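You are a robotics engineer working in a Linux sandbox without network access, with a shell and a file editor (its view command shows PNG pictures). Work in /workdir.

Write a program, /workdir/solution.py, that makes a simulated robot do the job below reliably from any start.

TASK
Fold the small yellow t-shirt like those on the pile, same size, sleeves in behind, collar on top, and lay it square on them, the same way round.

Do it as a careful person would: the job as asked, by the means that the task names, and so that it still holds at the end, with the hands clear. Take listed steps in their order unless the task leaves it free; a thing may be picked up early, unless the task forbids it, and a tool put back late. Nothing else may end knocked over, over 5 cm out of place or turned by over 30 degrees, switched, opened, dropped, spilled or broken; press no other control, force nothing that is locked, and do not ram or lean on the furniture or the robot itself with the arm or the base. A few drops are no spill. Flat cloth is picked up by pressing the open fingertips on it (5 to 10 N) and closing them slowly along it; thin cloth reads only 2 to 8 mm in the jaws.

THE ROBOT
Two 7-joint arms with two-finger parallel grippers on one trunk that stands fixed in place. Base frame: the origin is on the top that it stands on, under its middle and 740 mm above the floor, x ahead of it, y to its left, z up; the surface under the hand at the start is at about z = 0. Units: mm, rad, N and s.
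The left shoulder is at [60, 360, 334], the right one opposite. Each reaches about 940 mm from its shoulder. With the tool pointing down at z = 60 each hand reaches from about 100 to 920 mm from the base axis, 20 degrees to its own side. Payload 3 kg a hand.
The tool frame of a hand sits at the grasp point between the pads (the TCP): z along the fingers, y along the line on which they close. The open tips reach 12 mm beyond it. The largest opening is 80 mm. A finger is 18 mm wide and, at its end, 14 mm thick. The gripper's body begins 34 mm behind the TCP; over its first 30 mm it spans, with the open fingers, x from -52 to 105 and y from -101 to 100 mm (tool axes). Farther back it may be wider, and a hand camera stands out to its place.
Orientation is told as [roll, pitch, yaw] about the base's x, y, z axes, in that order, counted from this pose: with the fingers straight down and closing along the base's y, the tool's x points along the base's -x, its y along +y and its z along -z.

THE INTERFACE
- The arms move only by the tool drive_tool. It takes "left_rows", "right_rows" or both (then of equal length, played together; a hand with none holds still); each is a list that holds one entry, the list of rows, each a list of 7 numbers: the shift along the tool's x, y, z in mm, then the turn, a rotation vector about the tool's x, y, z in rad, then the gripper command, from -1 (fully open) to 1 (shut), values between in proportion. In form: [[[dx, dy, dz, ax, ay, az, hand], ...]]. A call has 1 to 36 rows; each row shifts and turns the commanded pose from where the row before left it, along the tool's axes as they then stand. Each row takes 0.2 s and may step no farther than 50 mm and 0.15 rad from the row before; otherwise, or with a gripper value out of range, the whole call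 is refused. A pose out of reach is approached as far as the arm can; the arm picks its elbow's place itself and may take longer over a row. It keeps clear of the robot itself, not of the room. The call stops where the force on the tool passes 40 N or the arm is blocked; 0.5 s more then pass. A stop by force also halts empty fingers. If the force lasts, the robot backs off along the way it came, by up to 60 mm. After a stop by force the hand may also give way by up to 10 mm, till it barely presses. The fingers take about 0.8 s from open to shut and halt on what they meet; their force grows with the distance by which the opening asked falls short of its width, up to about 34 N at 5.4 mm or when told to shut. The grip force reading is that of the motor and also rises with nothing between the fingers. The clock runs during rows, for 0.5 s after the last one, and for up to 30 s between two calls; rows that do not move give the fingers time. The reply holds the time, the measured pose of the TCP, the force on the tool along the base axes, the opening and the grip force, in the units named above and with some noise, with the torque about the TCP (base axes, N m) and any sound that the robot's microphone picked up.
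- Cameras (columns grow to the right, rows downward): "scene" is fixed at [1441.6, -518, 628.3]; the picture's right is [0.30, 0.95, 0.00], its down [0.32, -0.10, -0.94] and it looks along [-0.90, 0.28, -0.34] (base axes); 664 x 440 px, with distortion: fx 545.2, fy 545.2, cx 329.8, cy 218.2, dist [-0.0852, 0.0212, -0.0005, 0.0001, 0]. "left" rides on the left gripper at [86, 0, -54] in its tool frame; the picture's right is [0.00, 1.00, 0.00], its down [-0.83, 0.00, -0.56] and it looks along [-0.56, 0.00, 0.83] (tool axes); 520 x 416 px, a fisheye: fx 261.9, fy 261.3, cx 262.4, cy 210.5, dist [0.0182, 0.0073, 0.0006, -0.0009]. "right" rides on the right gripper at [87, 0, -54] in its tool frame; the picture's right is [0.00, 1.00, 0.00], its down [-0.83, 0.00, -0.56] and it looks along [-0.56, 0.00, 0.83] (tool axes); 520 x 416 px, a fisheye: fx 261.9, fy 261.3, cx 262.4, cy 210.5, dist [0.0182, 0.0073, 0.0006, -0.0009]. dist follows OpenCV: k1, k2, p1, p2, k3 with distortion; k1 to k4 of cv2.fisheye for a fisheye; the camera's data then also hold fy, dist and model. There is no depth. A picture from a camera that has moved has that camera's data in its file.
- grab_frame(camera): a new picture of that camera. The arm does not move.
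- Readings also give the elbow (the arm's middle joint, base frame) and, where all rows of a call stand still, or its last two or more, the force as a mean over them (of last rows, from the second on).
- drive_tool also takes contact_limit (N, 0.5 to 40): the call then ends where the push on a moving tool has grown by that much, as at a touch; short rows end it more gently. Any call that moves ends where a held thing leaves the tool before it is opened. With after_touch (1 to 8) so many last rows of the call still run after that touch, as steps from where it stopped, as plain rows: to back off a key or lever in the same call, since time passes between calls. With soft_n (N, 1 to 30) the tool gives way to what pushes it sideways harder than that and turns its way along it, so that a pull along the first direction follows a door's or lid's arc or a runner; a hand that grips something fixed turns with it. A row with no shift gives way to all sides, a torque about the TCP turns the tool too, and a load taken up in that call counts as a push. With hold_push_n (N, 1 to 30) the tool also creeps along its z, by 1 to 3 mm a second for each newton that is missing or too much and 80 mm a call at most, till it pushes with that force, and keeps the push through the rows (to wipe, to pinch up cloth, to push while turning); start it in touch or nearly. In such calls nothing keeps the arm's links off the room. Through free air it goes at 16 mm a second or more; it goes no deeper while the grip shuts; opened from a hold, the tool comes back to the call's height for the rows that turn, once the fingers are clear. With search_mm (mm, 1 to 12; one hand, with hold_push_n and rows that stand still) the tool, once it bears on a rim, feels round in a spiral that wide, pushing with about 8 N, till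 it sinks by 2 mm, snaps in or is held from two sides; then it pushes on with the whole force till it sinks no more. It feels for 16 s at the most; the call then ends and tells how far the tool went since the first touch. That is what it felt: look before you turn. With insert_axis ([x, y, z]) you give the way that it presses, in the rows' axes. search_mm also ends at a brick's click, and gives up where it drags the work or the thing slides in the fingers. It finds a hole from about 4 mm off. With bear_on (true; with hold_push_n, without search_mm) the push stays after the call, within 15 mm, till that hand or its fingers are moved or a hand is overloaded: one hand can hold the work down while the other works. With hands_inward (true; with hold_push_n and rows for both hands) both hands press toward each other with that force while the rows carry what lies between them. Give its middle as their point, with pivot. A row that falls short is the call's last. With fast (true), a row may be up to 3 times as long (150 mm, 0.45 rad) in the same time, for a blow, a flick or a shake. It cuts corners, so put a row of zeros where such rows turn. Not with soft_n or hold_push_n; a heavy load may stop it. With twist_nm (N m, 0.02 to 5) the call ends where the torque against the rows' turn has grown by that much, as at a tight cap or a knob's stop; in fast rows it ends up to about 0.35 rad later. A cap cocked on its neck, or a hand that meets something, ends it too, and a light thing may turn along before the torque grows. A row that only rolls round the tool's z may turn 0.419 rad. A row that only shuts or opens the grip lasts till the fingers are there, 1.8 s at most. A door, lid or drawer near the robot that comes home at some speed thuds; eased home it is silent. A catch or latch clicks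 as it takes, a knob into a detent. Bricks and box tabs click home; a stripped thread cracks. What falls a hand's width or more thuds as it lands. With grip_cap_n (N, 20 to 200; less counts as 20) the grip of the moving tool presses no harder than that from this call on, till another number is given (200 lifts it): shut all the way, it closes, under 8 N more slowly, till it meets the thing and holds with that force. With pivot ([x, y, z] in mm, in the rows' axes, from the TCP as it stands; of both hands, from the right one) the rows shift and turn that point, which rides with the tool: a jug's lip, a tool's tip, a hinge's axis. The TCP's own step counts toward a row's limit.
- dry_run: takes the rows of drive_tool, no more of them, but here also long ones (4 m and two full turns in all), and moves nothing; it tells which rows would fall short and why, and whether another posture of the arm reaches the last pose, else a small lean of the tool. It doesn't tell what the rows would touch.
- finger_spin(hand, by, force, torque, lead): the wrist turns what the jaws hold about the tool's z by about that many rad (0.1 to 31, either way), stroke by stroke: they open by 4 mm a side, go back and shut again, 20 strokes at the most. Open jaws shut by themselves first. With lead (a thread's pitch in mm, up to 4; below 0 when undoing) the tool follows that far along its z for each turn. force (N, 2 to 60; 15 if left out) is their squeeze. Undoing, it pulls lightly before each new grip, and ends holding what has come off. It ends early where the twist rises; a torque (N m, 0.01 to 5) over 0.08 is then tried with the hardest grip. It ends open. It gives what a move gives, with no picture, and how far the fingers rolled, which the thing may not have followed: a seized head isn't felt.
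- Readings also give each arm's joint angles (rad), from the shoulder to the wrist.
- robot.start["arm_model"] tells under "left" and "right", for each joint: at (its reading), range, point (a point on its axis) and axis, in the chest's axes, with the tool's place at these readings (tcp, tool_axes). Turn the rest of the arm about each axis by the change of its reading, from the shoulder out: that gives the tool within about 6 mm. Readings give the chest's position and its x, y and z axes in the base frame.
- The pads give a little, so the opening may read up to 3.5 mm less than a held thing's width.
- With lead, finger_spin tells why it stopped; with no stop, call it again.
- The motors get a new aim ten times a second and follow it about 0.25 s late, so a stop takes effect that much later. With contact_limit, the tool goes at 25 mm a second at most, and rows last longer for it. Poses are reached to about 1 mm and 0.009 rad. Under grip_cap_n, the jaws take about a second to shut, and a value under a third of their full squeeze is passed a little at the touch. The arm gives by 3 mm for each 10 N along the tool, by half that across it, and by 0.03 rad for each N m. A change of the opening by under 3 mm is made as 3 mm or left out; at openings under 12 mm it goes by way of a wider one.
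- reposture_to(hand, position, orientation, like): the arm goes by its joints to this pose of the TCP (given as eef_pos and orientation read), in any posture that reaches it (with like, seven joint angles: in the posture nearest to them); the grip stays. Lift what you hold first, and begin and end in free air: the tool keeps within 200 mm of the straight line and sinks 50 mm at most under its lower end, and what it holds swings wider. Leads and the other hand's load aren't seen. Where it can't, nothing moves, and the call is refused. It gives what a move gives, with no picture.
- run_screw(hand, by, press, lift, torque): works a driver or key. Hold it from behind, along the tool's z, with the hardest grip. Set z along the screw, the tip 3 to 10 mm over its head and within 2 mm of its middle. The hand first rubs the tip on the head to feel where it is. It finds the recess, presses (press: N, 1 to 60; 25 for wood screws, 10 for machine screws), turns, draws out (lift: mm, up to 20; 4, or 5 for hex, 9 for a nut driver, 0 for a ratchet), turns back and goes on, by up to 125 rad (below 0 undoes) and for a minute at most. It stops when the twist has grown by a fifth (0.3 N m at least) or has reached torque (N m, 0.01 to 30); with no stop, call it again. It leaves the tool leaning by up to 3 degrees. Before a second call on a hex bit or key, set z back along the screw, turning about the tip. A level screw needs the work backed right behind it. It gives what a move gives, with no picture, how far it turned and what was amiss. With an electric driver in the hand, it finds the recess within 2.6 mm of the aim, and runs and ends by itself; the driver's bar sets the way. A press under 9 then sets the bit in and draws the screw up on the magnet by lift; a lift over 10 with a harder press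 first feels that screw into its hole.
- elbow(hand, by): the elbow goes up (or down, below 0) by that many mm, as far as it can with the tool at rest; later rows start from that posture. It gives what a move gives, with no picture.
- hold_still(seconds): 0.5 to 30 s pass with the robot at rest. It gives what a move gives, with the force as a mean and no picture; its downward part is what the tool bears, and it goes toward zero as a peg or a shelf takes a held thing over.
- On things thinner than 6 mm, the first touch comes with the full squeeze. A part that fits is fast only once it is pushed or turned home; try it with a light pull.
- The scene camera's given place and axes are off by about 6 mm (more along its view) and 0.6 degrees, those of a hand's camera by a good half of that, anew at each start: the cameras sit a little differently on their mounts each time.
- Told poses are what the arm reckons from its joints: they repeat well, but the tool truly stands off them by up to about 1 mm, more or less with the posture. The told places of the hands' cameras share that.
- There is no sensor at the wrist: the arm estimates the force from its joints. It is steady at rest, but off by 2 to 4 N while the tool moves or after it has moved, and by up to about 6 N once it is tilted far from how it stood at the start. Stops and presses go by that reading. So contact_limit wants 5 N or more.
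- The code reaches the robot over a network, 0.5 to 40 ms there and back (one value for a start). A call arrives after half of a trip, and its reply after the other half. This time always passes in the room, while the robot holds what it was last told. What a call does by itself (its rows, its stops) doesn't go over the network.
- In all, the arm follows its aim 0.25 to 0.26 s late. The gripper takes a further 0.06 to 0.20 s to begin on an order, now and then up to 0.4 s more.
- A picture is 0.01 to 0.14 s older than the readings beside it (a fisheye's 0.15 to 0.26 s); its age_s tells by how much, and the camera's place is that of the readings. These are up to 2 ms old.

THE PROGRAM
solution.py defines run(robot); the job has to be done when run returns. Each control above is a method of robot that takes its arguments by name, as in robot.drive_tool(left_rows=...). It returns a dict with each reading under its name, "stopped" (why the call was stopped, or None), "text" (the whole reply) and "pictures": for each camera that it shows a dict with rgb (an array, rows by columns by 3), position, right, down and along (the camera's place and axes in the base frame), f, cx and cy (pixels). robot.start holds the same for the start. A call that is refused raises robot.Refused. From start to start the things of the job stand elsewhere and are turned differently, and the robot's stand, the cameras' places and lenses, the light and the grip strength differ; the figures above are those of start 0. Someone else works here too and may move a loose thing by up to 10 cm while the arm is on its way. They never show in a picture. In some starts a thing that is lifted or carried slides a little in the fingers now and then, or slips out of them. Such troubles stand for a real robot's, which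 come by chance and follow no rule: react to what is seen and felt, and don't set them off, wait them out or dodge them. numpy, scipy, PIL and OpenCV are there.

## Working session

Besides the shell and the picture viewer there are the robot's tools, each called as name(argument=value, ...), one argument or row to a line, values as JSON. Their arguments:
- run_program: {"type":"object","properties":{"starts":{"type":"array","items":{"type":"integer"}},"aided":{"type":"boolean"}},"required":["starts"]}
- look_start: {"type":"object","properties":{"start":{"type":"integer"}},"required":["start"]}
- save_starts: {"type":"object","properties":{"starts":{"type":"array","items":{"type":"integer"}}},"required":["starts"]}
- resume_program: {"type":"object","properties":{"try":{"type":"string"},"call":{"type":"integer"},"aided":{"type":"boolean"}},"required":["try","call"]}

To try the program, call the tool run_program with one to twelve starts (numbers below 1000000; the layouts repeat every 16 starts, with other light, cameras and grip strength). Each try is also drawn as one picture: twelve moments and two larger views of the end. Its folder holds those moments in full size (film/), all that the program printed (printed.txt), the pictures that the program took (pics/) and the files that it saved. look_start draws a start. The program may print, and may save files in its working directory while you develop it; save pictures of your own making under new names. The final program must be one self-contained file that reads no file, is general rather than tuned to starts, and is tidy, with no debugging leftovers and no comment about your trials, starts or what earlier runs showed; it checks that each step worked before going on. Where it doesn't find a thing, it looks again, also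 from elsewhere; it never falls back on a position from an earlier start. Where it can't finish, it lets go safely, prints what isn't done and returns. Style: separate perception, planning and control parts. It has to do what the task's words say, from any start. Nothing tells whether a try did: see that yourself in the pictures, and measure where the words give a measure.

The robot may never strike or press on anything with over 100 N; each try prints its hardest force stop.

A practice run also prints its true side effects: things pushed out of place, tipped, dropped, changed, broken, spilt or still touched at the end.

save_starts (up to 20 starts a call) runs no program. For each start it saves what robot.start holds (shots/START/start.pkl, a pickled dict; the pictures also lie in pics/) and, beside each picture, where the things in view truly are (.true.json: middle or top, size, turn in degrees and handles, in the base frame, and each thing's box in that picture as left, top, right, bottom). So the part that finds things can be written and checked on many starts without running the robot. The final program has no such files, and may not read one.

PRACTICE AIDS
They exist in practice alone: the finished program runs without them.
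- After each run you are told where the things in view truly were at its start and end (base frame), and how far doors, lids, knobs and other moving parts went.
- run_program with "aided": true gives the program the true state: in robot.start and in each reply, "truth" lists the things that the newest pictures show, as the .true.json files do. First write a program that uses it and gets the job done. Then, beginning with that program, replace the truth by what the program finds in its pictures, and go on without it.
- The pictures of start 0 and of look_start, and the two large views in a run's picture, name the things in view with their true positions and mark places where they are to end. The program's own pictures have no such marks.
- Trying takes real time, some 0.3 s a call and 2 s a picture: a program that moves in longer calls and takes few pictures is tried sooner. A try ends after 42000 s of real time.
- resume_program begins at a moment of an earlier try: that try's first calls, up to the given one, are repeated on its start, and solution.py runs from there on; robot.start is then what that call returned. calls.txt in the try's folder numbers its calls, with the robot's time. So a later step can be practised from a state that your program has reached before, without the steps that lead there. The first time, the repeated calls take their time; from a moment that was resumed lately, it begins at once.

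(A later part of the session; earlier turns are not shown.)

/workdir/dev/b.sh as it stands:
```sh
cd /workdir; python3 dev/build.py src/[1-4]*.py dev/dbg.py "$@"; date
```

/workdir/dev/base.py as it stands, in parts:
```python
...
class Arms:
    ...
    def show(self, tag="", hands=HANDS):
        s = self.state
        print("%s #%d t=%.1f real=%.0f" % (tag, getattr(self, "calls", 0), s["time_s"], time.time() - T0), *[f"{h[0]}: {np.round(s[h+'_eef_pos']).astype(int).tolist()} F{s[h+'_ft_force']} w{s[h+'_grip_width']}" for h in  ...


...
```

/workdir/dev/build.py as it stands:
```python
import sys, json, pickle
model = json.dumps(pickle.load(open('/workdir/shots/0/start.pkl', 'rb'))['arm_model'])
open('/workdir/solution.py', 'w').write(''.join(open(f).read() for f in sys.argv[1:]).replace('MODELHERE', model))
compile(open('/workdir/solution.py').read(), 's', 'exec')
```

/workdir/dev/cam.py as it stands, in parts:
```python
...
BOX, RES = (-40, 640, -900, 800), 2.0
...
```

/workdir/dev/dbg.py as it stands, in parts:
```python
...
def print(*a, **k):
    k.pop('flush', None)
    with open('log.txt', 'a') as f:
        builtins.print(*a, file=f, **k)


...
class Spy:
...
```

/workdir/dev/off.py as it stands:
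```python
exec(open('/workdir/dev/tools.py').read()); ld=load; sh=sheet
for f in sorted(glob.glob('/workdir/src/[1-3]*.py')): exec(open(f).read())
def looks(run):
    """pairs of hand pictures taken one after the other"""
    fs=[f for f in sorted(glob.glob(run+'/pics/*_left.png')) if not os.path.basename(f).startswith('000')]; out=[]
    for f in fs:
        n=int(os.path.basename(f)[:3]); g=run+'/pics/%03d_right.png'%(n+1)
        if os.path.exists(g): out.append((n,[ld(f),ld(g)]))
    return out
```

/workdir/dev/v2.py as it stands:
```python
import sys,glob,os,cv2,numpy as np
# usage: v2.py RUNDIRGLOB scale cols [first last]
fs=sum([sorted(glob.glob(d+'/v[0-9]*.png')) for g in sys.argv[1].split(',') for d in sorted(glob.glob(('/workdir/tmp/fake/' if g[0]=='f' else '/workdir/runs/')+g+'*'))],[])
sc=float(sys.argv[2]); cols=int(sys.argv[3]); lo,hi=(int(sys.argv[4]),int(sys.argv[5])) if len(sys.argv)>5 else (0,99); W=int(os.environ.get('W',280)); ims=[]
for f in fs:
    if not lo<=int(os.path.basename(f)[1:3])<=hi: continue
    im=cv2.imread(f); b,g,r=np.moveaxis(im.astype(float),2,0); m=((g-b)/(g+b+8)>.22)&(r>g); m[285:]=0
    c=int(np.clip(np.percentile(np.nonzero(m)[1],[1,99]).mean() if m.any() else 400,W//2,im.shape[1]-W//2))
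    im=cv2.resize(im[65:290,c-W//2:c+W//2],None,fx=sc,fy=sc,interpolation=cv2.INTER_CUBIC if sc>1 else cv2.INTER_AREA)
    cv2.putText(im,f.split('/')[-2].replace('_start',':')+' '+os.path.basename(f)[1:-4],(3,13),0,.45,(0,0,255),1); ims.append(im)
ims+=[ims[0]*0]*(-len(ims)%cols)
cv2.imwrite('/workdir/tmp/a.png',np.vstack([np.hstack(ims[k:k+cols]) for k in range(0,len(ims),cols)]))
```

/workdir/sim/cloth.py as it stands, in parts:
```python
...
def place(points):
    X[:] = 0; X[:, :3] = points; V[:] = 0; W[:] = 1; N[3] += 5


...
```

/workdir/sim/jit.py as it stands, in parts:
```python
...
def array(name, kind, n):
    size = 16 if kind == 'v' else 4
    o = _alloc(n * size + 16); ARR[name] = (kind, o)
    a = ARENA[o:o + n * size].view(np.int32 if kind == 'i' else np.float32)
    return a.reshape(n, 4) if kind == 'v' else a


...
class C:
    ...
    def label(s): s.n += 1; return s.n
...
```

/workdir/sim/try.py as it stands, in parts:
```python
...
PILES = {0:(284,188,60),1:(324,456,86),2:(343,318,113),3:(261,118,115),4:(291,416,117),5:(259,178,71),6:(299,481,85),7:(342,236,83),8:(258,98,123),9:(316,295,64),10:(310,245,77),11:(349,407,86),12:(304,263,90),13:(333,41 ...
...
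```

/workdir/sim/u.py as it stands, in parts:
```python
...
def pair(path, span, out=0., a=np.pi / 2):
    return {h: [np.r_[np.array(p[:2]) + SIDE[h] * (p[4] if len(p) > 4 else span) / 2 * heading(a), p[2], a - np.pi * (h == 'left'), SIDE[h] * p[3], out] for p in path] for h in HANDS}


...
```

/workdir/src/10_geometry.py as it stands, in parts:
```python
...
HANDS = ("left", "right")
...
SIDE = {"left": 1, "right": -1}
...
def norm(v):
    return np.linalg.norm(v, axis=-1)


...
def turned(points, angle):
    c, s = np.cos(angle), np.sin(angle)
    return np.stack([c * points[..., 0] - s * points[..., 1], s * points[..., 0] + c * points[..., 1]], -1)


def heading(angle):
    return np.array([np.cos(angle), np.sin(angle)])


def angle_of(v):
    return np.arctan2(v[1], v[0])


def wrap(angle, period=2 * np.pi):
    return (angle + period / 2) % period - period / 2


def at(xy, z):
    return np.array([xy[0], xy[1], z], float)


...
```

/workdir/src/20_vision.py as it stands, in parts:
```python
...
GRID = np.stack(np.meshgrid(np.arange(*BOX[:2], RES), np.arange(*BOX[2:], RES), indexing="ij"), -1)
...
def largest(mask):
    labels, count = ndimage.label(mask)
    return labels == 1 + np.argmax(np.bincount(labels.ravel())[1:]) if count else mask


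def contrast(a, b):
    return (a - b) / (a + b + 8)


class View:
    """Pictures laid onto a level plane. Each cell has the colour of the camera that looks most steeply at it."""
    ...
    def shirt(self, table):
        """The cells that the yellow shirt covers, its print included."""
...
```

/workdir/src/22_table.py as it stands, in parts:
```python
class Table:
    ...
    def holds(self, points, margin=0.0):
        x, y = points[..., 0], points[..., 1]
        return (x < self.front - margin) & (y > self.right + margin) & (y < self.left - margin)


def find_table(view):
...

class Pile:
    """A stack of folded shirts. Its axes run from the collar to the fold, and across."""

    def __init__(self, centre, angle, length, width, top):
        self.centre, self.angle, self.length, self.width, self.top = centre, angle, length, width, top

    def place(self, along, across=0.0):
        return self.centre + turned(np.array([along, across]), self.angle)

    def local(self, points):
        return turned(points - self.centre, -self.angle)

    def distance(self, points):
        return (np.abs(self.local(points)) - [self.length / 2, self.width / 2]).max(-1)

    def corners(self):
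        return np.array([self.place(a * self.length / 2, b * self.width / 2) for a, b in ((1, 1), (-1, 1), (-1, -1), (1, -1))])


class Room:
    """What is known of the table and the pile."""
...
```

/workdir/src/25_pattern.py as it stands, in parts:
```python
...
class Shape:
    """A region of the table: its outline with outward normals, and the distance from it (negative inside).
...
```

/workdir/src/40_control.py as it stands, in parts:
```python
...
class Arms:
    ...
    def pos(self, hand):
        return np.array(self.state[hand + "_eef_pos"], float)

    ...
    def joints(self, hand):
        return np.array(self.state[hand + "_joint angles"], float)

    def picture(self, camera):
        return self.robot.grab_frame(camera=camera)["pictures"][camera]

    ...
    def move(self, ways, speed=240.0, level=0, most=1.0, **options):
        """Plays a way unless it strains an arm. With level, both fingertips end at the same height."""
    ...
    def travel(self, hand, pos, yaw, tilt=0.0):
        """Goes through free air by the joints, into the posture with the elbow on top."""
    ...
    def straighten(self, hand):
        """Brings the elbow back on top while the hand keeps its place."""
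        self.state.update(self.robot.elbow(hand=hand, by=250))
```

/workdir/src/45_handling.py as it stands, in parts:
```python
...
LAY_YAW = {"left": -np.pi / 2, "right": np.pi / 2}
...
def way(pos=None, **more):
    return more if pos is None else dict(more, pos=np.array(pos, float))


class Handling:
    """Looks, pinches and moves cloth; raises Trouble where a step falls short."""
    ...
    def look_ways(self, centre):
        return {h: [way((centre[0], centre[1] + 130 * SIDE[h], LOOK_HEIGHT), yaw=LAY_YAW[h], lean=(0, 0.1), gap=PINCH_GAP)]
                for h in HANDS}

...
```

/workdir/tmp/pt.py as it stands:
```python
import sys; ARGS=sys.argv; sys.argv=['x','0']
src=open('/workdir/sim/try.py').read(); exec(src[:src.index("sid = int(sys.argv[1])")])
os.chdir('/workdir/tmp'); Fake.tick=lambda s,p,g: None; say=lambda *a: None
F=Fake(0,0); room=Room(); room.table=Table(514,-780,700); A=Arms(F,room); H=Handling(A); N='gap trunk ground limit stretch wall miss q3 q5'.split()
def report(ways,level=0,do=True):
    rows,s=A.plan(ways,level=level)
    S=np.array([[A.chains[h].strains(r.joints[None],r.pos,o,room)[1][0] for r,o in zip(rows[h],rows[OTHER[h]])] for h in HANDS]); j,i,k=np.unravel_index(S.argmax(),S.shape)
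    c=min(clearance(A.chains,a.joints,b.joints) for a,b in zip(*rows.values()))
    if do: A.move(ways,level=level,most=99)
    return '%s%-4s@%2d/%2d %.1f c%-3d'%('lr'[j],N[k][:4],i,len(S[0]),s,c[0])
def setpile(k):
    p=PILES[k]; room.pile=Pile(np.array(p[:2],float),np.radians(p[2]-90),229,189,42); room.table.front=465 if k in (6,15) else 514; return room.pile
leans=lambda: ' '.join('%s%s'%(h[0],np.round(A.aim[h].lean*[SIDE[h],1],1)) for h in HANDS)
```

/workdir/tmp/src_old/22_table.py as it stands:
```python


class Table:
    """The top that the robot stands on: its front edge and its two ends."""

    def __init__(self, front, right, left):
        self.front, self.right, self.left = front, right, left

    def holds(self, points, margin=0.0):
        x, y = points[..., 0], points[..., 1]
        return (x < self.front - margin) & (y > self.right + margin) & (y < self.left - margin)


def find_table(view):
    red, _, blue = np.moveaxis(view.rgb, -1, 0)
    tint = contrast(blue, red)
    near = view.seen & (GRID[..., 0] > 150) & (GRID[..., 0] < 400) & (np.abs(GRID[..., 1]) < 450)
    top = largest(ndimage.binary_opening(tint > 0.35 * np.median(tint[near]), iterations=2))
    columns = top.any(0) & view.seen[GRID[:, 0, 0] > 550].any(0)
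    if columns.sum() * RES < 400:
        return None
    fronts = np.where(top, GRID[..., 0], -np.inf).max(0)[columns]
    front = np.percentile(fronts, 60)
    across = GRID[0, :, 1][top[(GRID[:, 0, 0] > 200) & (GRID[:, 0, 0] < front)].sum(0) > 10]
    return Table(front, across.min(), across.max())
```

```bash
cd /workdir; cat > tmp/pw.py <<'EOF'
exec(open('/workdir/tmp/pt.py').read())
P=builtins.print
setpile(8)
for a in (0,.2,np.pi):
  for x in (340,385,400):
    out=[]
    for y in (-320,-280,-240,-200,-150):
        for h in HANDS: A.travel(h,H.look_ways((370,y))[h][0]['pos'],LAY_YAW[h],.1)
        g=np.array([x,y*1.]); out.append(report(pair([(g,250,a,0)],200)and{h:pair([(g,250,a,0)],200)[h]+pair([(g,40,a,0),(g,20,a,0)],114,out=-.3)[h] for h in HANDS},1))
    P('%.1f'%a,x,' | '.join(out),leans(),flush=True)
for k in sorted(PILES,key=lambda k:PILES[k][1]):
    pile=setpile(k); turn=pile.angle+np.pi/2; span=114; out=[]
    for h in HANDS: A.travel(h,H.look_ways((370,-285))[h][0]['pos'],LAY_YAW[h],.1)
    g=np.array([room.table.front-125,-275.]); a=np.pi
    report(pair([(g,200,a,0),(g,40,a,0),(g,20,a,0)],span,out=-.3),1)
    out.append(report(pair([(g+[0,40],320,a,0),(np.array([390,-40.]),330,np.pi/2,0.2),(pile.place(20),340,turn,.5)],span,out=-.5)))
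    for h in HANDS: A.straighten(h)
    out.append(report(pair([(pile.place(-130),290,turn,.7),(pile.place(-130),225,turn,.7)],span,120,out=-.5))+leans())
    out.append(report(pair([(pile.place(s),z,turn,.6) for s,z in ((-60,170),(0,130),(55,98),(104,74))],span,100,out=-.5))+leans())
    P('%2d'%k,PILES[k],' | '.join(out),flush=True)
EOF
time LAYERS=1 python3 tmp/pw.py
```

```text
0.0 340 lgap @29/30 2.0 c-30 | lgap @28/30 2.2 c-43 | rlimi@30/33 1.6 c-4  | lgrou@24/32 1.7 c22  | lgrou@20/27 2.0 c44  l[-0.  -0.3] r[ 0.  -0.3]
0.0 385 lgap @26/27 1.8 c-24 | lgap @21/29 1.4 c-3  | rlimi@24/28 0.8 c26  | rlimi@21/23 0.7 c34  | rlimi@15/24 0.5 c48  l[-0.  -0.7] r[ 0.  -0.1]
0.0 400 lgap @24/29 1.5 c0   | rlimi@25/28 1.1 c23  | rlimi@22/27 0.8 c37  | lgap @16/24 0.6 c33  | lgap @17/23 0.5 c38  l[-0.  -0.8] r[ 0.  -0.1]
0.2 340 rlimi@27/28 1.6 c-7  | rlimi@29/30 1.7 c-10 | lgap @22/27 2.4 c-75 | rlimi@25/27 1.3 c16  | lgrou@18/25 1.4 c24  l[-0.  -0.4] r[-0.  -0.3]
0.2 385 rlimi@23/26 1.2 c22  | lgap @21/25 1.2 c9   | lgap @16/26 1.0 c14  | lgap @14/22 0.8 c33  | lgap @14/21 0.7 c36  l[ 0.  -0.7] r[ 0. -0.]
0.2 400 rlimi@20/25 1.1 c23  | rlimi@19/25 0.7 c34  | lgap @16/22 0.5 c35  | lgap @14/21 0.6 c31  | rlimi@12/21 0.3 c46  l[-0.  -0.6] r[ 0.  -0.1]
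3.1 340 lgap @23/34 1.1 c4   | rgrou@19/24 0.6 c23  | lgap @19/21 0.4 c37  | lgap @20/22 0.6 c28  | rgrou@19/21 0.7 c23  l[ 0.  -0.2] r[-0.  -0.4]
3.1 385 lgap @ 0/21 0.3 c26  | rwall@ 0/20 0.3 c55  | rwall@ 0/20 0.3 c61  | rwall@ 0/20 0.2 c54  | lgap @16/21 0.1 c61  l[ 0.  -0.2] r[ 0.  -0.6]
3.1 400 lgap @ 0/20 0.3 c31  | rwall@ 0/20 0.3 c55  | rwall@ 0/20 0.3 c61  | rwall@ 0/20 0.2 c60  | lgap @13/20 0.1 c61  l[ 0.  -0.3] r[ 0.  -0.5]
 8 (258, 98, 123) llimi@23/31 0.6 c35  | llimi@ 8/10 0.4 c44 l[0.2 0.3] r[ 0.9 -0.8] | llimi@ 0/16 0.3 c49 l[-0.1  0.3] r[ 0.6 -0.8]
 3 (261, 118, 115) llimi@24/33 0.9 c35  | lwall@ 0/11 0.5 c52 l[0.6 0.3] r[ 0.5 -0.7] | llimi@ 0/16 0.5 c51 l[ 0.7 -0.4] r[ 0.6 -0.7]
 5 (259, 178, 71) llimi@28/30 1.1 c29  | llimi@10/18 3.5 c-74l[-0.6 -0.7] r[ 0.6 -0.2] | ltrun@ 0/24 2.7 c-49l[-0.2 -0.3] r[ 0.6 -0.3]
 0 (284, 188, 60) lq5  @30/32 1.0 c28  | llimi@12/19 2.9 c-65l[-0.8 -0.3] r[ 1.1 -0.1] | ltrun@ 0/23 2.5 c-33l[-0.3 -0.2] r[ 0.5 -0.2]
14 (313, 217, 83) lq5  @28/30 1.0 c35  | llimi@12/19 3.2 c-63l[-0.6 -0.7] r[ 0.7 -0.4] | ltrun@ 0/22 2.4 c-31l[-0.2 -0.2] r[ 0.6 -0.4]
 7 (342, 236, 83) lq5  @29/30 0.9 c35  | llimi@12/19 2.9 c-42l[-0.6 -0.5] r[ 0.7 -0.4] | ltrun@ 0/19 1.9 c-24l[-0.3 -0.1] r[ 0.6 -0.5]
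10 (310, 245, 77) lq5  @30/31 1.0 c35  | llimi@12/18 3.1 c-67l[-0.8 -0.3] r[ 0.8 -0.4] | ltrun@ 0/24 2.7 c-39l[-0.3 -0.3] r[ 0.6 -0.4]
12 (304, 263, 90) lq5  @30/31 1.2 c35  | llimi@13/21 3.6 c-69l[-0.7 -0.6] r[ 0.7 -0.4] | ltrun@ 0/23 2.6 c-59l[-0.2 -0.3] r[ 0.6 -0.5]
 9 (316, 295, 64) lq5  @35/36 1.1 c35  | llimi@12/21 2.5 c-10l[-0.7  0.1] r[1.6 0.1] | llimi@ 0/18 1.5 c5  l[-0.3 -0.1] r[ 0.5 -0.3]
 2 (343, 318, 113) lq5  @31/32 1.1 c35  | llimi@14/21 3.2 c-58l[-0.4 -0.7] r[ 0.7 -0.5] | ltrun@ 0/25 2.6 c-29l[-0.2 -0.3] r[ 0.3 -0.6]
11 (349, 407, 86) lq5  @36/37 1.2 c35  | llimi@10/16 1.9 c1  l[-0.6  0.1] r[ 1.3 -0.3] | llimi@ 0/19 1.2 c31 l[-0.2  0. ] r[ 0.5 -0.6]
 4 (291, 416, 117) lq5  @36/37 1.4 c35  | llimi@13/21 3.2 c-72l[-0.3 -0.5] r[ 1.  -0.7] | ltrun@ 2/25 2.7 c-58l[-0.2 -0.2] r[-0.  -0.7]
13 (333, 419, 66) lq5  @38/39 1.2 c35  | llimi@ 0/23 1.7 c1  l[-0.2  0.4] r[ 1.5 -0.1] | lq5  @ 1/19 1.1 c32 l[-0.3  0. ] r[ 0.6 -0.4]
 1 (324, 456, 86) lq5  @41/42 1.4 c35  | lq5  @16/19 1.3 c18 l[-0.4  0.2] r[ 1.5 -0.4] | lq5  @ 0/19 1.3 c43 l[-0.3 -0. ] r[ 0.4 -0.7]
 6 (299, 481, 85) lq3  @32/33 0.5 c40  | rtrun@ 7/15 0.7 c28 l[ 0.7 -0.5] r[ 1.4 -0.4] | rtrun@ 0/16 0.2 c59 l[ 0.6 -0.5] r[ 0.4 -0.7]
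15 (238, 542, 98) rstre@35/38 0.6 c40  | rtrun@16/20 1.5 c5  l[ 1.  -0.3] r[ 1.3 -0.7] | rtrun@ 0/24 1.3 c13 l[ 0.6 -0.5] r[-0.1 -0.8]
real	0m19.029s
user	0m19.103s
sys	0m0.080s
```

```bash
cd /workdir; cat > tmp/pw.py <<'EOF'
exec(open('/workdir/tmp/pt.py').read())
P=builtins.print
q=lambda:' '.join(str(A.joints(h).round(1)) for h in HANDS)
P(A.chains['left'].range.round(2).tolist())
for k in (12,):
    pile=setpile(k); turn=pile.angle+np.pi/2; span=114; out=[]
    for h in HANDS: A.travel(h,H.look_ways((370,-285))[h][0]['pos'],LAY_YAW[h],.1)
    g=np.array([room.table.front-125,-275.]); a=np.pi
    P(report(pair([(g,200,a,0),(g,40,a,0),(g,20,a,0)],span,out=-.3),1),leans(),q())
    for w in [(g+[30,40],280,a,0),(np.array([480,-140.]),290,np.pi/2,0.2),(np.array([480,pile.centre[1]]),300,turn,.4),0,(pile.place(0),300,turn,.6),0,(pile.place(-130),280,turn,.7),(pile.place(-130),225,turn,.7)]:
        if not w:
            for h in HANDS: A.straighten(h)
            P(q()); continue
        P(report(pair([w],span,out=-.5)),leans(),q())
EOF
time LAYERS=1 python3 tmp/pw.py
```

```text
[[-2.86, 2.86], [-1.73, 1.73], [-2.86, 2.86], [0.1, 3.04], [-2.86, 2.86], [-0.58, 3.12], [-3.65, 2.08]]
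rwall@ 0/21 0.4 c48  l[ 0.  -0.3] r[-0.  -0.4] [ 1.3  0.9 -0.2  1.7 -0.3  0.5  1.5] [ 0.5  0.4 -0.2  2.4  0.3  0.7 -3.2]
lq3  @ 5/ 6 0.2 c38  l[ 0.1 -0.7] r[-0.  -0.5] [ 1.7  0.3 -0.5  1.9 -0.8  0.7  1.8] [ 0.5  0.  -0.3  2.1  0.1  1.5 -2.9]
lgap @ 0/14 0.0 c50  l[ 0.2 -0.5] r[ 0.2 -0.5] [ 0.6  0.2  0.1  2.   0.7  0.9 -1.3] [ 0.5 -0.2 -0.3  2.4  0.5  1.1 -1.7]
lgap @ 0/ 9 0.0 c84  l[ 0.4 -0.5] r[ 0.4 -0.5] [ 0.2 -0.1 -0.3  2.2  0.4  1.5 -1.8] [ 0.8  0.5 -0.   1.6  0.7  1.1 -1.1]
[-0.1 -0.1 -0.   2.2  0.4  1.5 -1.8] [ 0.8  0.5 -0.   1.6  0.7  1.1 -1.1]
lgap @ 0/ 4 0.0 c84  l[ 0.6 -0.5] r[ 0.6 -0.5] [-0.1 -0.5 -0.   2.6  0.4  1.7 -1.8] [ 0.9  0.2  0.1  2.   0.9  1.1 -1.1]
[-0.2 -0.5 -0.   2.6  0.4  1.7 -1.8] [ 1.   0.2  0.   2.   0.9  1.1 -1.1]
ltrun@ 2/ 3 1.1 c24  l[ 0.9 -0.5] r[ 0.7 -0.4] [-0.2 -0.7 -0.   2.9  0.3  1.9 -1.8] [ 1.1  0.1  0.1  2.2  1.   1.  -1. ]
ltrun@ 0/ 5 1.0 c28  l[ 1.3 -0.5] r[ 0.7 -0.4] [-0.1 -0.1  0.   2.8  0.2  1.8 -1.8] [ 1.1  0.2  0.1  2.2  1.   0.9 -1.1]
real	0m1.271s
user	0m1.426s
sys	0m0.044s
```

```bash
cd /workdir; W=250 python3 dev/v2.py 022 2.4 2 1 2
```

```text
(no output)
```

View /workdir/tmp/a.png

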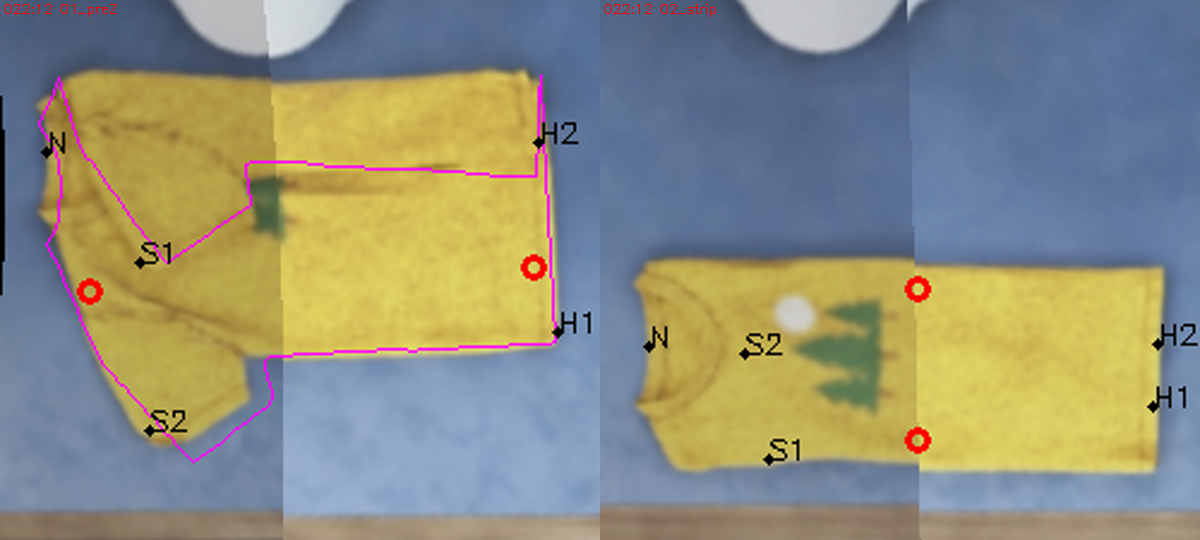

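```bash
cd /workdir; cat > dev/e17.py <<'EOF'


def pair(path, span, out=-.25):
    return {h: [way(at(p + SIDE[h] * span / 2 * heading(a), z), yaw=a - np.pi * (h == "left"), lean=(SIDE[h] * t, out)) for p, z, a, t in path] for h in HANDS}


def run(robot):
    room = Room(); A = Arms(Spy(robot), room); H = Handling(A); p = PILES[int(os.getcwd().split("start")[-1]) % 16]
    A.move({h: [way(at(A.pos(h), 400))] for h in HANDS}, most=9)
    for h in sorted(HANDS, key=lambda h: SIDE[h] * A.pos(h)[1]):
        A.travel(h, (400, 315 * SIDE[h], 440), 0, 0.3)
    A.picture("left"); A.picture("right")
    A.move({"left": [way((p[0] + 110, p[1], 440), lean=A.aim["left"].lean)]}, most=9); A.picture("left")
    A.move({"left": [way((p[0] + 110, p[1] + 160, 440), lean=A.aim["left"].lean)]}, most=9); A.picture("left"); show(A, "seen")
EOF
bash dev/b.sh dev/e17.py
```

```text
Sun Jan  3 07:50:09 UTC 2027
```

run_program(
  starts=[16,17,18,19,20,21,22,8,25,27,29,31],
  aided=true,
)

```text
start 16: the program ran to its end; ended at 9 s after 9 calls; force stops 0; side effects: none; picture: runs/023_start16/film.png
truly, at the start (base frame, mm): small yellow t-shirt middle [346.0, -113.0, 22.0], its own corners (two of the hem, then the upper outer ends) [[400.0, -99.0, 3.0], [341.0, -118.0, 2.0], [326.0, -46.0, 1.0], [368.0, -234.0, 2.0]], the middle of its top edge [295.0, -138.0, 2.0], 22% lying open; folded white t-shirt middle [284.0, 188.0, 31.0], turned 60.0 degrees
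truly, at the end (base frame, mm): small yellow t-shirt middle [346.0, -113.0, 22.0], its own corners (two of the hem, then the upper outer ends) [[400.0, -99.0, 3.0], [341.0, -118.0, 2.0], [326.0, -46.0, 1.0], [368.0, -234.0, 2.0]], the middle of its top edge [295.0, -138.0, 2.0], 22% lying open

start 17: the program ran to its end; ended at 9 s after 9 calls; force stops 0; side effects: none; picture: runs/023_start17/film.png
truly, at the start (base frame, mm): small yellow t-shirt middle [283.0, 193.0, 22.0], its own corners (two of the hem, then the upper outer ends) [[338.0, 201.0, 3.0], [278.0, 189.0, 2.0], [269.0, 262.0, 1.0], [293.0, 70.0, 2.0]], the middle of its top edge [229.0, 173.0, 2.0], 22% lying open; folded white t-shirt middle [324.0, 456.0, 31.0], turned 86.0 degrees; folded red t-shirt middle [314.0, 468.0, 10.0], turned 83.0 degrees
truly, at the end (base frame, mm): small yellow t-shirt middle [283.0, 193.0, 22.0], its own corners (two of the hem, then the upper outer ends) [[338.0, 201.0, 3.0], [278.0, 189.0, 2.0], [269.0, 262.0, 1.0], [293.0, 70.0, 2.0]], the middle of its top edge [229.0, 173.0, 2.0], 22% lying open

start 18: the program ran to its end; ended at 8 s after 9 calls; force stops 0; side effects: none; picture: runs/023_start18/film.png
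truly, at the start (base frame, mm): small yellow t-shirt middle [268.0, 20.0, 22.0], its own corners (two of the hem, then the upper outer ends) [[315.0, 50.0, 3.0], [265.0, 14.0, 2.0], [227.0, 77.0, 1.0], [327.0, -88.0, 2.0]], the middle of its top edge [227.0, -21.0, 2.0], 22% lying open; folded white t-shirt middle [343.0, 318.0, 31.0], turned 113.0 degrees; folded red t-shirt middle [331.0, 321.0, 10.0], turned 111.0 degrees
truly, at the end (base frame, mm): small yellow t-shirt middle [268.0, 20.0, 22.0], its own corners (two of the hem, then the upper outer ends) [[315.0, 50.0, 3.0], [265.0, 14.0, 2.0], [227.0, 77.0, 1.0], [327.0, -88.0, 2.0]], the middle of its top edge [227.0, -21.0, 2.0], 22% lying open

start 19: the program ran to its end; ended at 8 s after 9 calls; force stops 0; side effects: none; picture: runs/023_start19/film.png
truly, at the start (base frame, mm): small yellow t-shirt middle [318.0, -200.0, 22.0], its own corners (two of the hem, then the upper outer ends) [[361.0, -164.0, 3.0], [315.0, -206.0, 2.0], [271.0, -148.0, 1.0], [389.0, -300.0, 2.0]], the middle of its top edge [282.0, -245.0, 2.0], 22% lying open
truly, at the end (base frame, mm): small yellow t-shirt middle [318.0, -200.0, 22.0], its own corners (two of the hem, then the upper outer ends) [[361.0, -164.0, 3.0], [315.0, -206.0, 2.0], [271.0, -148.0, 1.0], [389.0, -300.0, 2.0]], the middle of its top edge [282.0, -245.0, 2.0], 22% lying open

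start 20: the program ran to its end; ended at 7 s after 9 calls; force stops 0; side effects: none; picture: runs/023_start20/film.png
truly, at the start (base frame, mm): small yellow t-shirt middle [319.0, 73.0, 22.0], its own corners (two of the hem, then the upper outer ends) [[369.0, 98.0, 3.0], [315.0, 67.0, 2.0], [284.0, 134.0, 1.0], [367.0, -40.0, 2.0]], the middle of its top edge [274.0, 37.0, 2.0], 22% lying open; folded white t-shirt middle [291.0, 416.0, 31.0], turned 117.0 degrees; folded red t-shirt middle [279.0, 422.0, 10.0], turned 115.0 degrees
truly, at the end (base frame, mm): small yellow t-shirt middle [319.0, 73.0, 22.0], its own corners (two of the hem, then the upper outer ends) [[369.0, 98.0, 3.0], [315.0, 67.0, 2.0], [284.0, 134.0, 1.0], [367.0, -40.0, 2.0]], the middle of its top edge [274.0, 37.0, 2.0], 22% lying open

start 21: the program ran to its end; ended at 7 s after 9 calls; force stops 0; side effects: none; picture: runs/023_start21/film.png
truly, at the start (base frame, mm): small yellow t-shirt middle [286.0, -69.0, 22.0], its own corners (two of the hem, then the upper outer ends) [[341.0, -64.0, 3.0], [280.0, -73.0, 2.0], [276.0, 1.0, 1.0], [288.0, -192.0, 2.0]], the middle of its top edge [231.0, -86.0, 2.0], 22% lying open
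truly, at the end (base frame, mm): small yellow t-shirt middle [286.0, -69.0, 22.0], its own corners (two of the hem, then the upper outer ends) [[341.0, -64.0, 3.0], [280.0, -73.0, 2.0], [276.0, 1.0, 1.0], [288.0, -192.0, 2.0]], the middle of its top edge [231.0, -86.0, 2.0], 22% lying open

start 22: the program ran to its end; ended at 8 s after 9 calls; force stops 0; side effects: none; picture: runs/023_start22/film.png
truly, at the start (base frame, mm): small yellow t-shirt middle [280.0, 208.0, 22.0], its own corners (two of the hem, then the upper outer ends) [[330.0, 232.0, 3.0], [276.0, 202.0, 2.0], [247.0, 270.0, 1.0], [326.0, 94.0, 2.0]], the middle of its top edge [235.0, 172.0, 2.0], 22% lying open; folded white t-shirt middle [299.0, 480.0, 31.0], turned 85.0 degrees; folded red t-shirt middle [290.0, 494.0, 10.0], turned 82.0 degrees
truly, at the end (base frame, mm): small yellow t-shirt middle [280.0, 208.0, 22.0], its own corners (two of the hem, then the upper outer ends) [[330.0, 232.0, 3.0], [276.0, 202.0, 2.0], [247.0, 270.0, 1.0], [326.0, 94.0, 2.0]], the middle of its top edge [235.0, 172.0, 2.0], 22% lying open

start 8: the program ran to its end; ended at 8 s after 9 calls; force stops 0; side effects: none; picture: runs/023_start8/film.png
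truly, at the start (base frame, mm): small yellow t-shirt middle [351.0, -195.0, 22.0], its own corners (two of the hem, then the upper outer ends) [[405.0, -182.0, 3.0], [346.0, -200.0, 2.0], [331.0, -128.0, 1.0], [372.0, -316.0, 2.0]], the middle of its top edge [300.0, -220.0, 2.0], 22% lying open; folded white t-shirt middle [258.0, 98.0, 31.0], turned 123.0 degrees; folded red t-shirt middle [246.0, 103.0, 10.0], turned 121.0 degrees
truly, at the end (base frame, mm): small yellow t-shirt middle [351.0, -195.0, 22.0], its own corners (two of the hem, then the upper outer ends) [[405.0, -182.0, 3.0], [346.0, -200.0, 2.0], [331.0, -128.0, 1.0], [372.0, -316.0, 2.0]], the middle of its top edge [300.0, -220.0, 2.0], 22% lying open

start 25: the program ran to its end; ended at 7 s after 9 calls; force stops 0; side effects: none; picture: runs/023_start25/film.png
truly, at the start (base frame, mm): small yellow t-shirt middle [344.0, 44.0, 22.0], its own corners (two of the hem, then the upper outer ends) [[397.0, 63.0, 3.0], [340.0, 39.0, 2.0], [318.0, 109.0, 1.0], [377.0, -74.0, 2.0]], the middle of its top edge [295.0, 14.0, 2.0], 22% lying open; folded white t-shirt middle [316.0, 295.0, 31.0], turned 64.0 degrees; folded red t-shirt middle [312.0, 302.0, 10.0], turned 62.0 degrees
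truly, at the end (base frame, mm): small yellow t-shirt middle [344.0, 44.0, 22.0], its own corners (two of the hem, then the upper outer ends) [[397.0, 63.0, 3.0], [340.0, 39.0, 2.0], [318.0, 109.0, 1.0], [377.0, -74.0, 2.0]], the middle of its top edge [295.0, 14.0, 2.0], 22% lying open

start 27: the program ran to its end; ended at 9 s after 9 calls; force stops 0; side effects: none; picture: runs/023_start27/film.png
truly, at the start (base frame, mm): small yellow t-shirt middle [302.0, 200.0, 22.0], its own corners (two of the hem, then the upper outer ends) [[342.0, 238.0, 3.0], [300.0, 193.0, 2.0], [251.0, 248.0, 1.0], [381.0, 105.0, 2.0]], the middle of its top edge [270.0, 152.0, 2.0], 22% lying open; folded white t-shirt middle [349.0, 407.0, 31.0], turned 86.0 degrees; folded red t-shirt middle [339.0, 420.0, 10.0], turned 83.0 degrees
truly, at the end (base frame, mm): small yellow t-shirt middle [302.0, 200.0, 22.0], its own corners (two of the hem, then the upper outer ends) [[342.0, 238.0, 3.0], [300.0, 193.0, 2.0], [251.0, 248.0, 1.0], [381.0, 105.0, 2.0]], the middle of its top edge [270.0, 152.0, 2.0], 22% lying open

start 29: the program ran to its end; ended at 7 s after 9 calls; force stops 0; side effects: none; picture: runs/023_start29/film.png
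truly, at the start (base frame, mm): small yellow t-shirt middle [274.0, 73.0, 22.0], its own corners (two of the hem, then the upper outer ends) [[327.0, 89.0, 3.0], [269.0, 68.0, 2.0], [250.0, 139.0, 1.0], [301.0, -47.0, 2.0]], the middle of its top edge [223.0, 45.0, 2.0], 22% lying open; folded white t-shirt middle [333.0, 419.0, 31.0], turned 66.0 degrees; folded red t-shirt middle [328.0, 425.0, 10.0], turned 64.0 degrees
truly, at the end (base frame, mm): small yellow t-shirt middle [274.0, 73.0, 22.0], its own corners (two of the hem, then the upper outer ends) [[327.0, 89.0, 3.0], [269.0, 68.0, 2.0], [250.0, 139.0, 1.0], [301.0, -47.0, 2.0]], the middle of its top edge [223.0, 45.0, 2.0], 22% lying open

start 31: the program ran to its end; ended at 8 s after 9 calls; force stops 0; side effects: none; picture: runs/023_start31/film.png
truly, at the start (base frame, mm): small yellow t-shirt middle [297.0, 238.0, 22.0], its own corners (two of the hem, then the upper outer ends) [[352.0, 239.0, 3.0], [291.0, 234.0, 2.0], [291.0, 308.0, 1.0], [291.0, 115.0, 2.0]], the middle of its top edge [241.0, 224.0, 2.0], 22% lying open; folded white t-shirt middle [238.0, 542.0, 31.0], turned 98.0 degrees; folded red t-shirt middle [224.0, 543.0, 10.0], turned 95.0 degrees
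truly, at the end (base frame, mm): small yellow t-shirt middle [297.0, 238.0, 22.0], its own corners (two of the hem, then the upper outer ends) [[352.0, 239.0, 3.0], [291.0, 234.0, 2.0], [291.0, 308.0, 1.0], [291.0, 115.0, 2.0]], the middle of its top edge [241.0, 224.0, 2.0], 22% lying open
```

```bash
cd /workdir; cat dev/tools.py; ls runs/023_start16/pics; cat > tmp/t.py <<'EOF'
exec(open('/workdir/dev/off.py').read())
PILES = {0:(284,188,60),1:(324,456,86),2:(343,318,113),3:(261,118,115),4:(291,416,117),5:(259,178,71),6:(299,481,85),7:(342,236,83),8:(258,98,123),9:(316,295,64),10:(310,245,77),11:(349,407,86),12:(304,263,90),13:(333,419,66),14:(313,217,83),15:(238,542,98)}
ims=[]
for r in sorted(glob.glob('runs/023*')):
    s=int(r.split('start')[1]); p=PILES[s%16]; f=sorted(glob.glob(r+'/pics/*_left.png'))[-2]
    v=View([ld(f)],38); im=np.ascontiguousarray(v.rgb.astype(np.uint8)); P=Pile(np.array(p[:2],float),np.radians(p[2]-90),229,189,42)
    for c in P.corners(): cv2.circle(im,tuple(((c-[BOX[0],BOX[2]])/RES)[::-1].round().astype(int).tolist()),1,(255,0,0),-1)
    c=((P.centre-[BOX[0],BOX[2]])/RES).astype(int); ims.append(im[c[0]-100:c[0]+100,c[1]-100:c[1]+100])
cv2.imwrite('tmp/a.png',np.vstack([np.hstack(ims[:6]),np.hstack(ims[6:])])[...,::-1])
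EOF
python3 tmp/t.py
```

```text
import json, glob, os, sys, pickle
exec(open('/workdir/dev/base.py').read()); exec(open('/workdir/dev/cam.py').read())
def load(path):
    path = path.replace('.png', '').replace('.json', '')
    d = json.load(open(path + '.json'))
    for k in ('position', 'right', 'down', 'along', 'dist'): d[k] = np.array(d[k], float)
    d['rgb'] = cv2.imread(path + '.png')[:, :, ::-1].copy()
    return d
def sheet(ims, cols, out='/workdir/tmp/a.png', labels=None, scale=1.0):
    ims = [cv2.resize(i, None, fx=scale, fy=scale, interpolation=cv2.INTER_AREA if scale < 1 else cv2.INTER_CUBIC) if scale != 1 else i for i in ims]
    H = max(i.shape[0] for i in ims); W = max(i.shape[1] for i in ims)
    rows = -(-len(ims) // cols)
    S = np.zeros((rows * H, cols * W, 3), np.uint8)
    for n, i in enumerate(ims):
        r, c = divmod(n, cols)
        if i.ndim == 2: i = np.dstack([i] * 3)
        S[r * H:r * H + i.shape[0], c * W:c * W + i.shape[1]] = i
        if labels: cv2.putText(S, str(labels[n]), (c * W + 4, r * H + 16), 0, 0.55, (255, 0, 0), 2)
    cv2.imwrite(out, S[:, :, ::-1])
def grid(im, box, res, step=100):
    im = im.copy()
    for x in range(int(np.ceil(box[0] / step)) * step, box[1], step):
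        r = int((x - box[0]) / res); im[r, ::3] = 255; cv2.putText(im, str(x), (2, r - 2), 0, 0.35, (255, 255, 255), 1)
    for y in range(int(np.ceil(box[2] / step)) * step, box[3], step):
        c = int((y - box[2]) / res); im[::3, c] = 255; cv2.putText(im, str(y), (c + 2, im.shape[0] - 4), 0, 0.35, (255, 255, 255), 1)
    return im
def lastrun(n=-1):
    return sorted(glob.glob('/workdir/runs/*'))[n]
000_left.json
000_left.png
000_right.json
000_right.png
000_scene.json
000_scene.png
005_left.json
005_left.png
006_right.json
006_right.png
008_left.json
008_left.png
010_left.json
010_left.png
```

View /workdir/tmp/a.png

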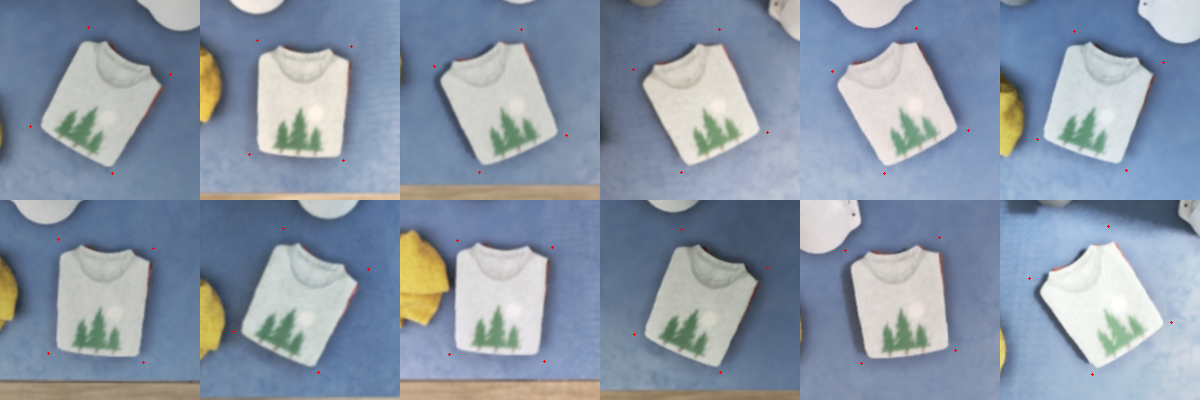

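```bash
cd /workdir; rm -rf tmp/src_old; cp -r src tmp/src_old; python3 - <<'EOF'
s=open('/workdir/src/20_vision.py').read()
s+='''
    def print_mask(self):
        """The cells that show the green print of a shirt."""
        red, green, blue = np.moveaxis(self.rgb, -1, 0)
        return ndimage.binary_opening((contrast(green, red) > 0.05) & (contrast(green, blue) > 0.05))
'''
open('/workdir/src/20_vision.py','w').write(s)
s=open('/workdir/src/22_table.py').read()
s=s[:s.index('class Pile:')].rstrip()+'\n'
open('/workdir/src/22_table.py','w').write(s)
EOF
cat > src/27_pile.py <<'EOF'


# ---------------------------------------------------------------- perception: folded shirts

class Folded:
    """The outline of a folded shirt. Its axes run from the collar to the other end, and across."""

    def __init__(self, shape, downward, top=0.0):
        self.shape, self.top, self.centre = shape, top, shape.centre
        turn = np.radians(cv2.minAreaRect(shape.edge.astype(np.float32))[2])
        self.angle = angle_of(downward) + wrap(turn - angle_of(downward), np.pi / 2)
        for _ in range(2):
            along, right, left = self.sides()
            self.angle += np.polyfit(along, (right + left) / 2, 1)[0]
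        outline = self.local(shape.edge)
        self.length, self.width = np.ptp(outline, axis=0)
        self.centre = self.place(*(outline.min(0) + outline.max(0)) / 2)
        self.fill = shape.area / (self.length * self.width)

    def place(self, along, across=0.0):
        return self.centre + turned(np.array([along, across]), self.angle)

    def local(self, points):
        return turned(points - self.centre, -self.angle)

    def sides(self, count=12):
        """Stations along the axis, short of both ends, and how far the cloth reaches to each side there."""
        along, across = self.local(self.shape.points).T
        stations = np.percentile(along, np.linspace(14, 88, count))
        bands = [across[np.abs(along - station) < 5] for station in stations]
        return stations, np.array([band.min() for band in bands]), np.array([band.max() for band in bands])

    def distance(self, points):
        return (np.abs(self.local(points)) - [self.length / 2, self.width / 2]).max(-1)


def top_of_pile(picture, table, height):
    """The folded shirt whose print does not lie on yellow cloth, taken to be at a given height."""
    view = View([picture], height)
    free = view.seen & table.holds(GRID, 4) & (GRID[..., 0] > 40)
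    yellow = ndimage.binary_opening(free & (contrast(view.rgb[..., 0], view.rgb[..., 2]) > 0.25), iterations=2)
    free &= ~ndimage.binary_dilation(yellow, iterations=18) | ~view.print_mask() & ~yellow
    trees = largest(ndimage.binary_closing(view.print_mask() & free, iterations=3))
    if trees.sum() * RES ** 2 < 1200:
        return None
    away = ndimage.distance_transform_edt(~trees) * RES
    cloth, ground = (np.median(view.rgb[free & (away > near) & (away < far)], 0) for near, far in ((4, 16), (130, 220)))
    alike = free & (norm(view.rgb - cloth) < 0.48 * norm(cloth - ground))
    labels = ndimage.label(ndimage.binary_opening(ndimage.binary_closing(alike | trees, iterations=3), iterations=2))[0]
    shape = Shape(ndimage.binary_fill_holes(labels == np.bincount(labels[trees]).argmax()))
    pile = Folded(shape, GRID[trees].mean(0) - shape.centre, height)
    whole = view.seen[shape.field < 5].all()
    return pile if whole and pile.fill > 0.78 and 1.05 < pile.length / pile.width < 1.45 and pile.width > 140 else None


def pile_height(pictures, piles):
    """The height at which the sight lines from two pictures to the pile's middle meet."""
    slopes = [(picture["position"][:2] - pile.shape.centre) / (picture["position"][2] - pile.top)
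              for picture, pile in zip(pictures, piles)]
    spread = slopes[0] - slopes[1]
    return piles[0].top + (piles[1].shape.centre - piles[0].shape.centre) @ spread / (spread @ spread)


class Room:
    """What is known of the table and the pile."""

    def __init__(self):
        self.table = self.pile = None

    def ground(self, points):
        """The height that the hands have to stay above."""
        height = np.zeros(points.shape[:-1])
        if self.table:
            height -= 2 * np.maximum(points[..., 0] - self.table.front - 15, 0)
        if self.pile:
            height = np.maximum(height, self.pile.top - 2 * np.maximum(self.pile.distance(points) - 10, 0))
        return height

    def free_to(self, near):
        """How far to the left the table is free of the pile, from x = near to its front edge."""
        outline = self.pile.shape.edge
        return (outline[:, 1] + np.maximum(near - outline[:, 0], 0)).min()
EOF
cat > tmp/t.py <<'EOF'
exec(open('/workdir/dev/off.py').read()); import time
PILES = {0:(284,188,60),1:(324,456,86),2:(343,318,113),3:(261,118,115),4:(291,416,117),5:(259,178,71),6:(299,481,85),7:(342,236,83),8:(258,98,123),9:(316,295,64),10:(310,245,77),11:(349,407,86),12:(304,263,90),13:(333,419,66),14:(313,217,83),15:(238,542,98)}
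t0=time.time()
for r in sorted(glob.glob('runs/023*')):
    s=int(r.split('start')[1]); p=PILES[s%16]; L=[ld(f) for f in sorted(glob.glob(r+'/pics/*_left.png'))[1:]]
    T=find_table(View([L[0],ld(r+'/pics/006_right.png')])); Q=[top_of_pile(x,T,38) for x in L]
    print(s,T.front,T.right,T.left,*['|%3d %3d %4.1f %dx%d %.2f'%(*(q.centre-p[:2]),np.degrees(q.angle)-p[2]+90,q.length,q.width,q.fill) if q else '| none' for q in Q],'h %.0f'%pile_height(L[1:],Q[1:]) if all(Q[1:]) else '')
print(time.time()-t0)
EOF
python3 tmp/t.py
```

```text
16 514.0 -900.0 600.0 | none | none | none 
17 516.0 -596.0 798.0 |  4   2  1.4 214x176 0.93 |  4   2  1.0 213x176 0.93 |  4   5  0.8 213x176 0.93 h 29Traceback (most recent call last):
  File "/workdir/tmp/t.py", line 6, in <module>
    T=find_table(View([L[0],ld(r+'/pics/006_right.png')])); Q=[top_of_pile(x,T,38) for x in L]
                            ~~^^^^^^^^^^^^^^^^^^^^^^^^^
  File "<string>", line 5, in load
FileNotFoundError: [Errno 2] No such file or directory: 'runs/023_start18/pics/006_right.json'
```

```bash
cd /workdir; sed -i "s|ld(r+'/pics/006_right.png')|ld(sorted(glob.glob(r+'/pics/*_right.png'))[1])|; s|top_of_pile(x,T,38)|top_of_pile(x,T,32)|" tmp/t.py; cat >> tmp/t.py <<'EOF'
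    if not all(Q):
        v=View([L[1]],32); m=v.print_mask()&T.holds(GRID,4); l,n=ndimage.label(m); print([(int((l==k).sum()*4),GRID[l==k].mean(0).round().tolist(),v.rgb[l==k].mean(0).round().tolist()) for k in range(1,n+1) if (l==k).sum()>50])
print(time.time()-t0)
EOF
sed -i '0,/^print(time.time()-t0)/{/^print(time.time()-t0)/d}' tmp/t.py; python3 tmp/t.py
```

```text
16 514.0 -900.0 600.0 |  2  -3  0.4 219x181 0.93 | none |  3  -4  0.3 218x181 0.94 
[(6476, [301.0, 587.0], [70.0, 89.0, 63.0]), (4376, [346.0, 149.0], [109.0, 138.0, 112.0])]
17 516.0 -596.0 798.0 |  3   5  1.2 216x178 0.94 |  3   2  0.8 216x178 0.94 |  3   3  0.7 216x179 0.93 h 30
18 516.0 -806.0 692.0 | none | none |  2  -5  0.4 220x184 0.93 
[(4572, [328.0, 681.0], [104.0, 127.0, 89.0]), (4236, [412.0, 340.0], [115.0, 145.0, 119.0])]
19 510.0 -900.0 498.0 |  6   5  0.5 214x177 0.90 | none |  5   5  0.6 214x176 0.92 
[(7980, [293.0, 483.0], [133.0, 155.0, 107.0]), (3328, [330.0, 146.0], [129.0, 159.0, 123.0])]
20 516.0 -700.0 786.0 | none | none |  4  -9  0.9 219x181 0.94 
[(4612, [326.0, 772.0], [99.0, 122.0, 91.0]), (3124, [360.0, 438.0], [124.0, 161.0, 137.0])]
21 516.0 -900.0 598.0 | none | none | none 
[(11364, [313.0, 575.0], [80.0, 105.0, 75.0]), (344, [247.0, -91.0], [130.0, 155.0, 113.0]), (3064, [326.0, 143.0], [107.0, 153.0, 129.0])]
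22 466.0 -546.0 798.0 |  0   1  0.5 217x178 0.93 |  1   0  0.7 216x178 0.94 |  0   0  0.5 217x178 0.93 h 37
25 514.0 -796.0 692.0 | none | none |  2  -3  0.6 215x182 0.92 
[(7520, [312.0, 677.0], [124.0, 161.0, 119.0]), (3840, [384.0, 254.0], [101.0, 136.0, 113.0])]
27 510.0 -596.0 798.0 | -3  -3  0.8 218x179 0.94 | -2  -2  0.7 218x179 0.94 | -1  -6  0.3 220x181 0.93 h 44
29 514.0 -692.0 790.0 | none |  7  -2  1.6 214x176 0.94 |  6   0  1.4 215x176 0.94 h 24
[(3784, [320.0, 780.0], [55.0, 71.0, 51.0]), (4404, [402.0, 387.0], [100.0, 128.0, 102.0])]
31 466.0 -554.0 798.0 |  1  -5  0.6 217x176 0.93 |  3   0  0.3 215x177 0.94 |  4  -2 -0.2 216x180 0.92 h 42
8 516.0 -900.0 498.0 |  7   1  0.8 218x182 0.92 | none |  6   3  0.8 217x182 0.92 
[(7620, [300.0, 483.0], [165.0, 192.0, 140.0]), (3604, [326.0, 136.0], [158.0, 193.0, 161.0])]
4.413412570953369<string>:33: RuntimeWarning: overflow encountered in multiply
numpy/lib/_function_base_impl.py:1305: RuntimeWarning: invalid value encountered in subtract
  out[tuple(slice1)] = (f[tuple(slice4)] - f[tuple(slice2)]) / (2. * ax_dx)
numpy/lib/_function_base_impl.py:1327: RuntimeWarning: invalid value encountered in subtract
  out[tuple(slice1)] = (f[tuple(slice2)] - f[tuple(slice3)]) / dx_0
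numpy/lib/_function_base_impl.py:1334: RuntimeWarning: invalid value encountered in subtract
  out[tuple(slice1)] = (f[tuple(slice2)] - f[tuple(slice3)]) / dx_n
```

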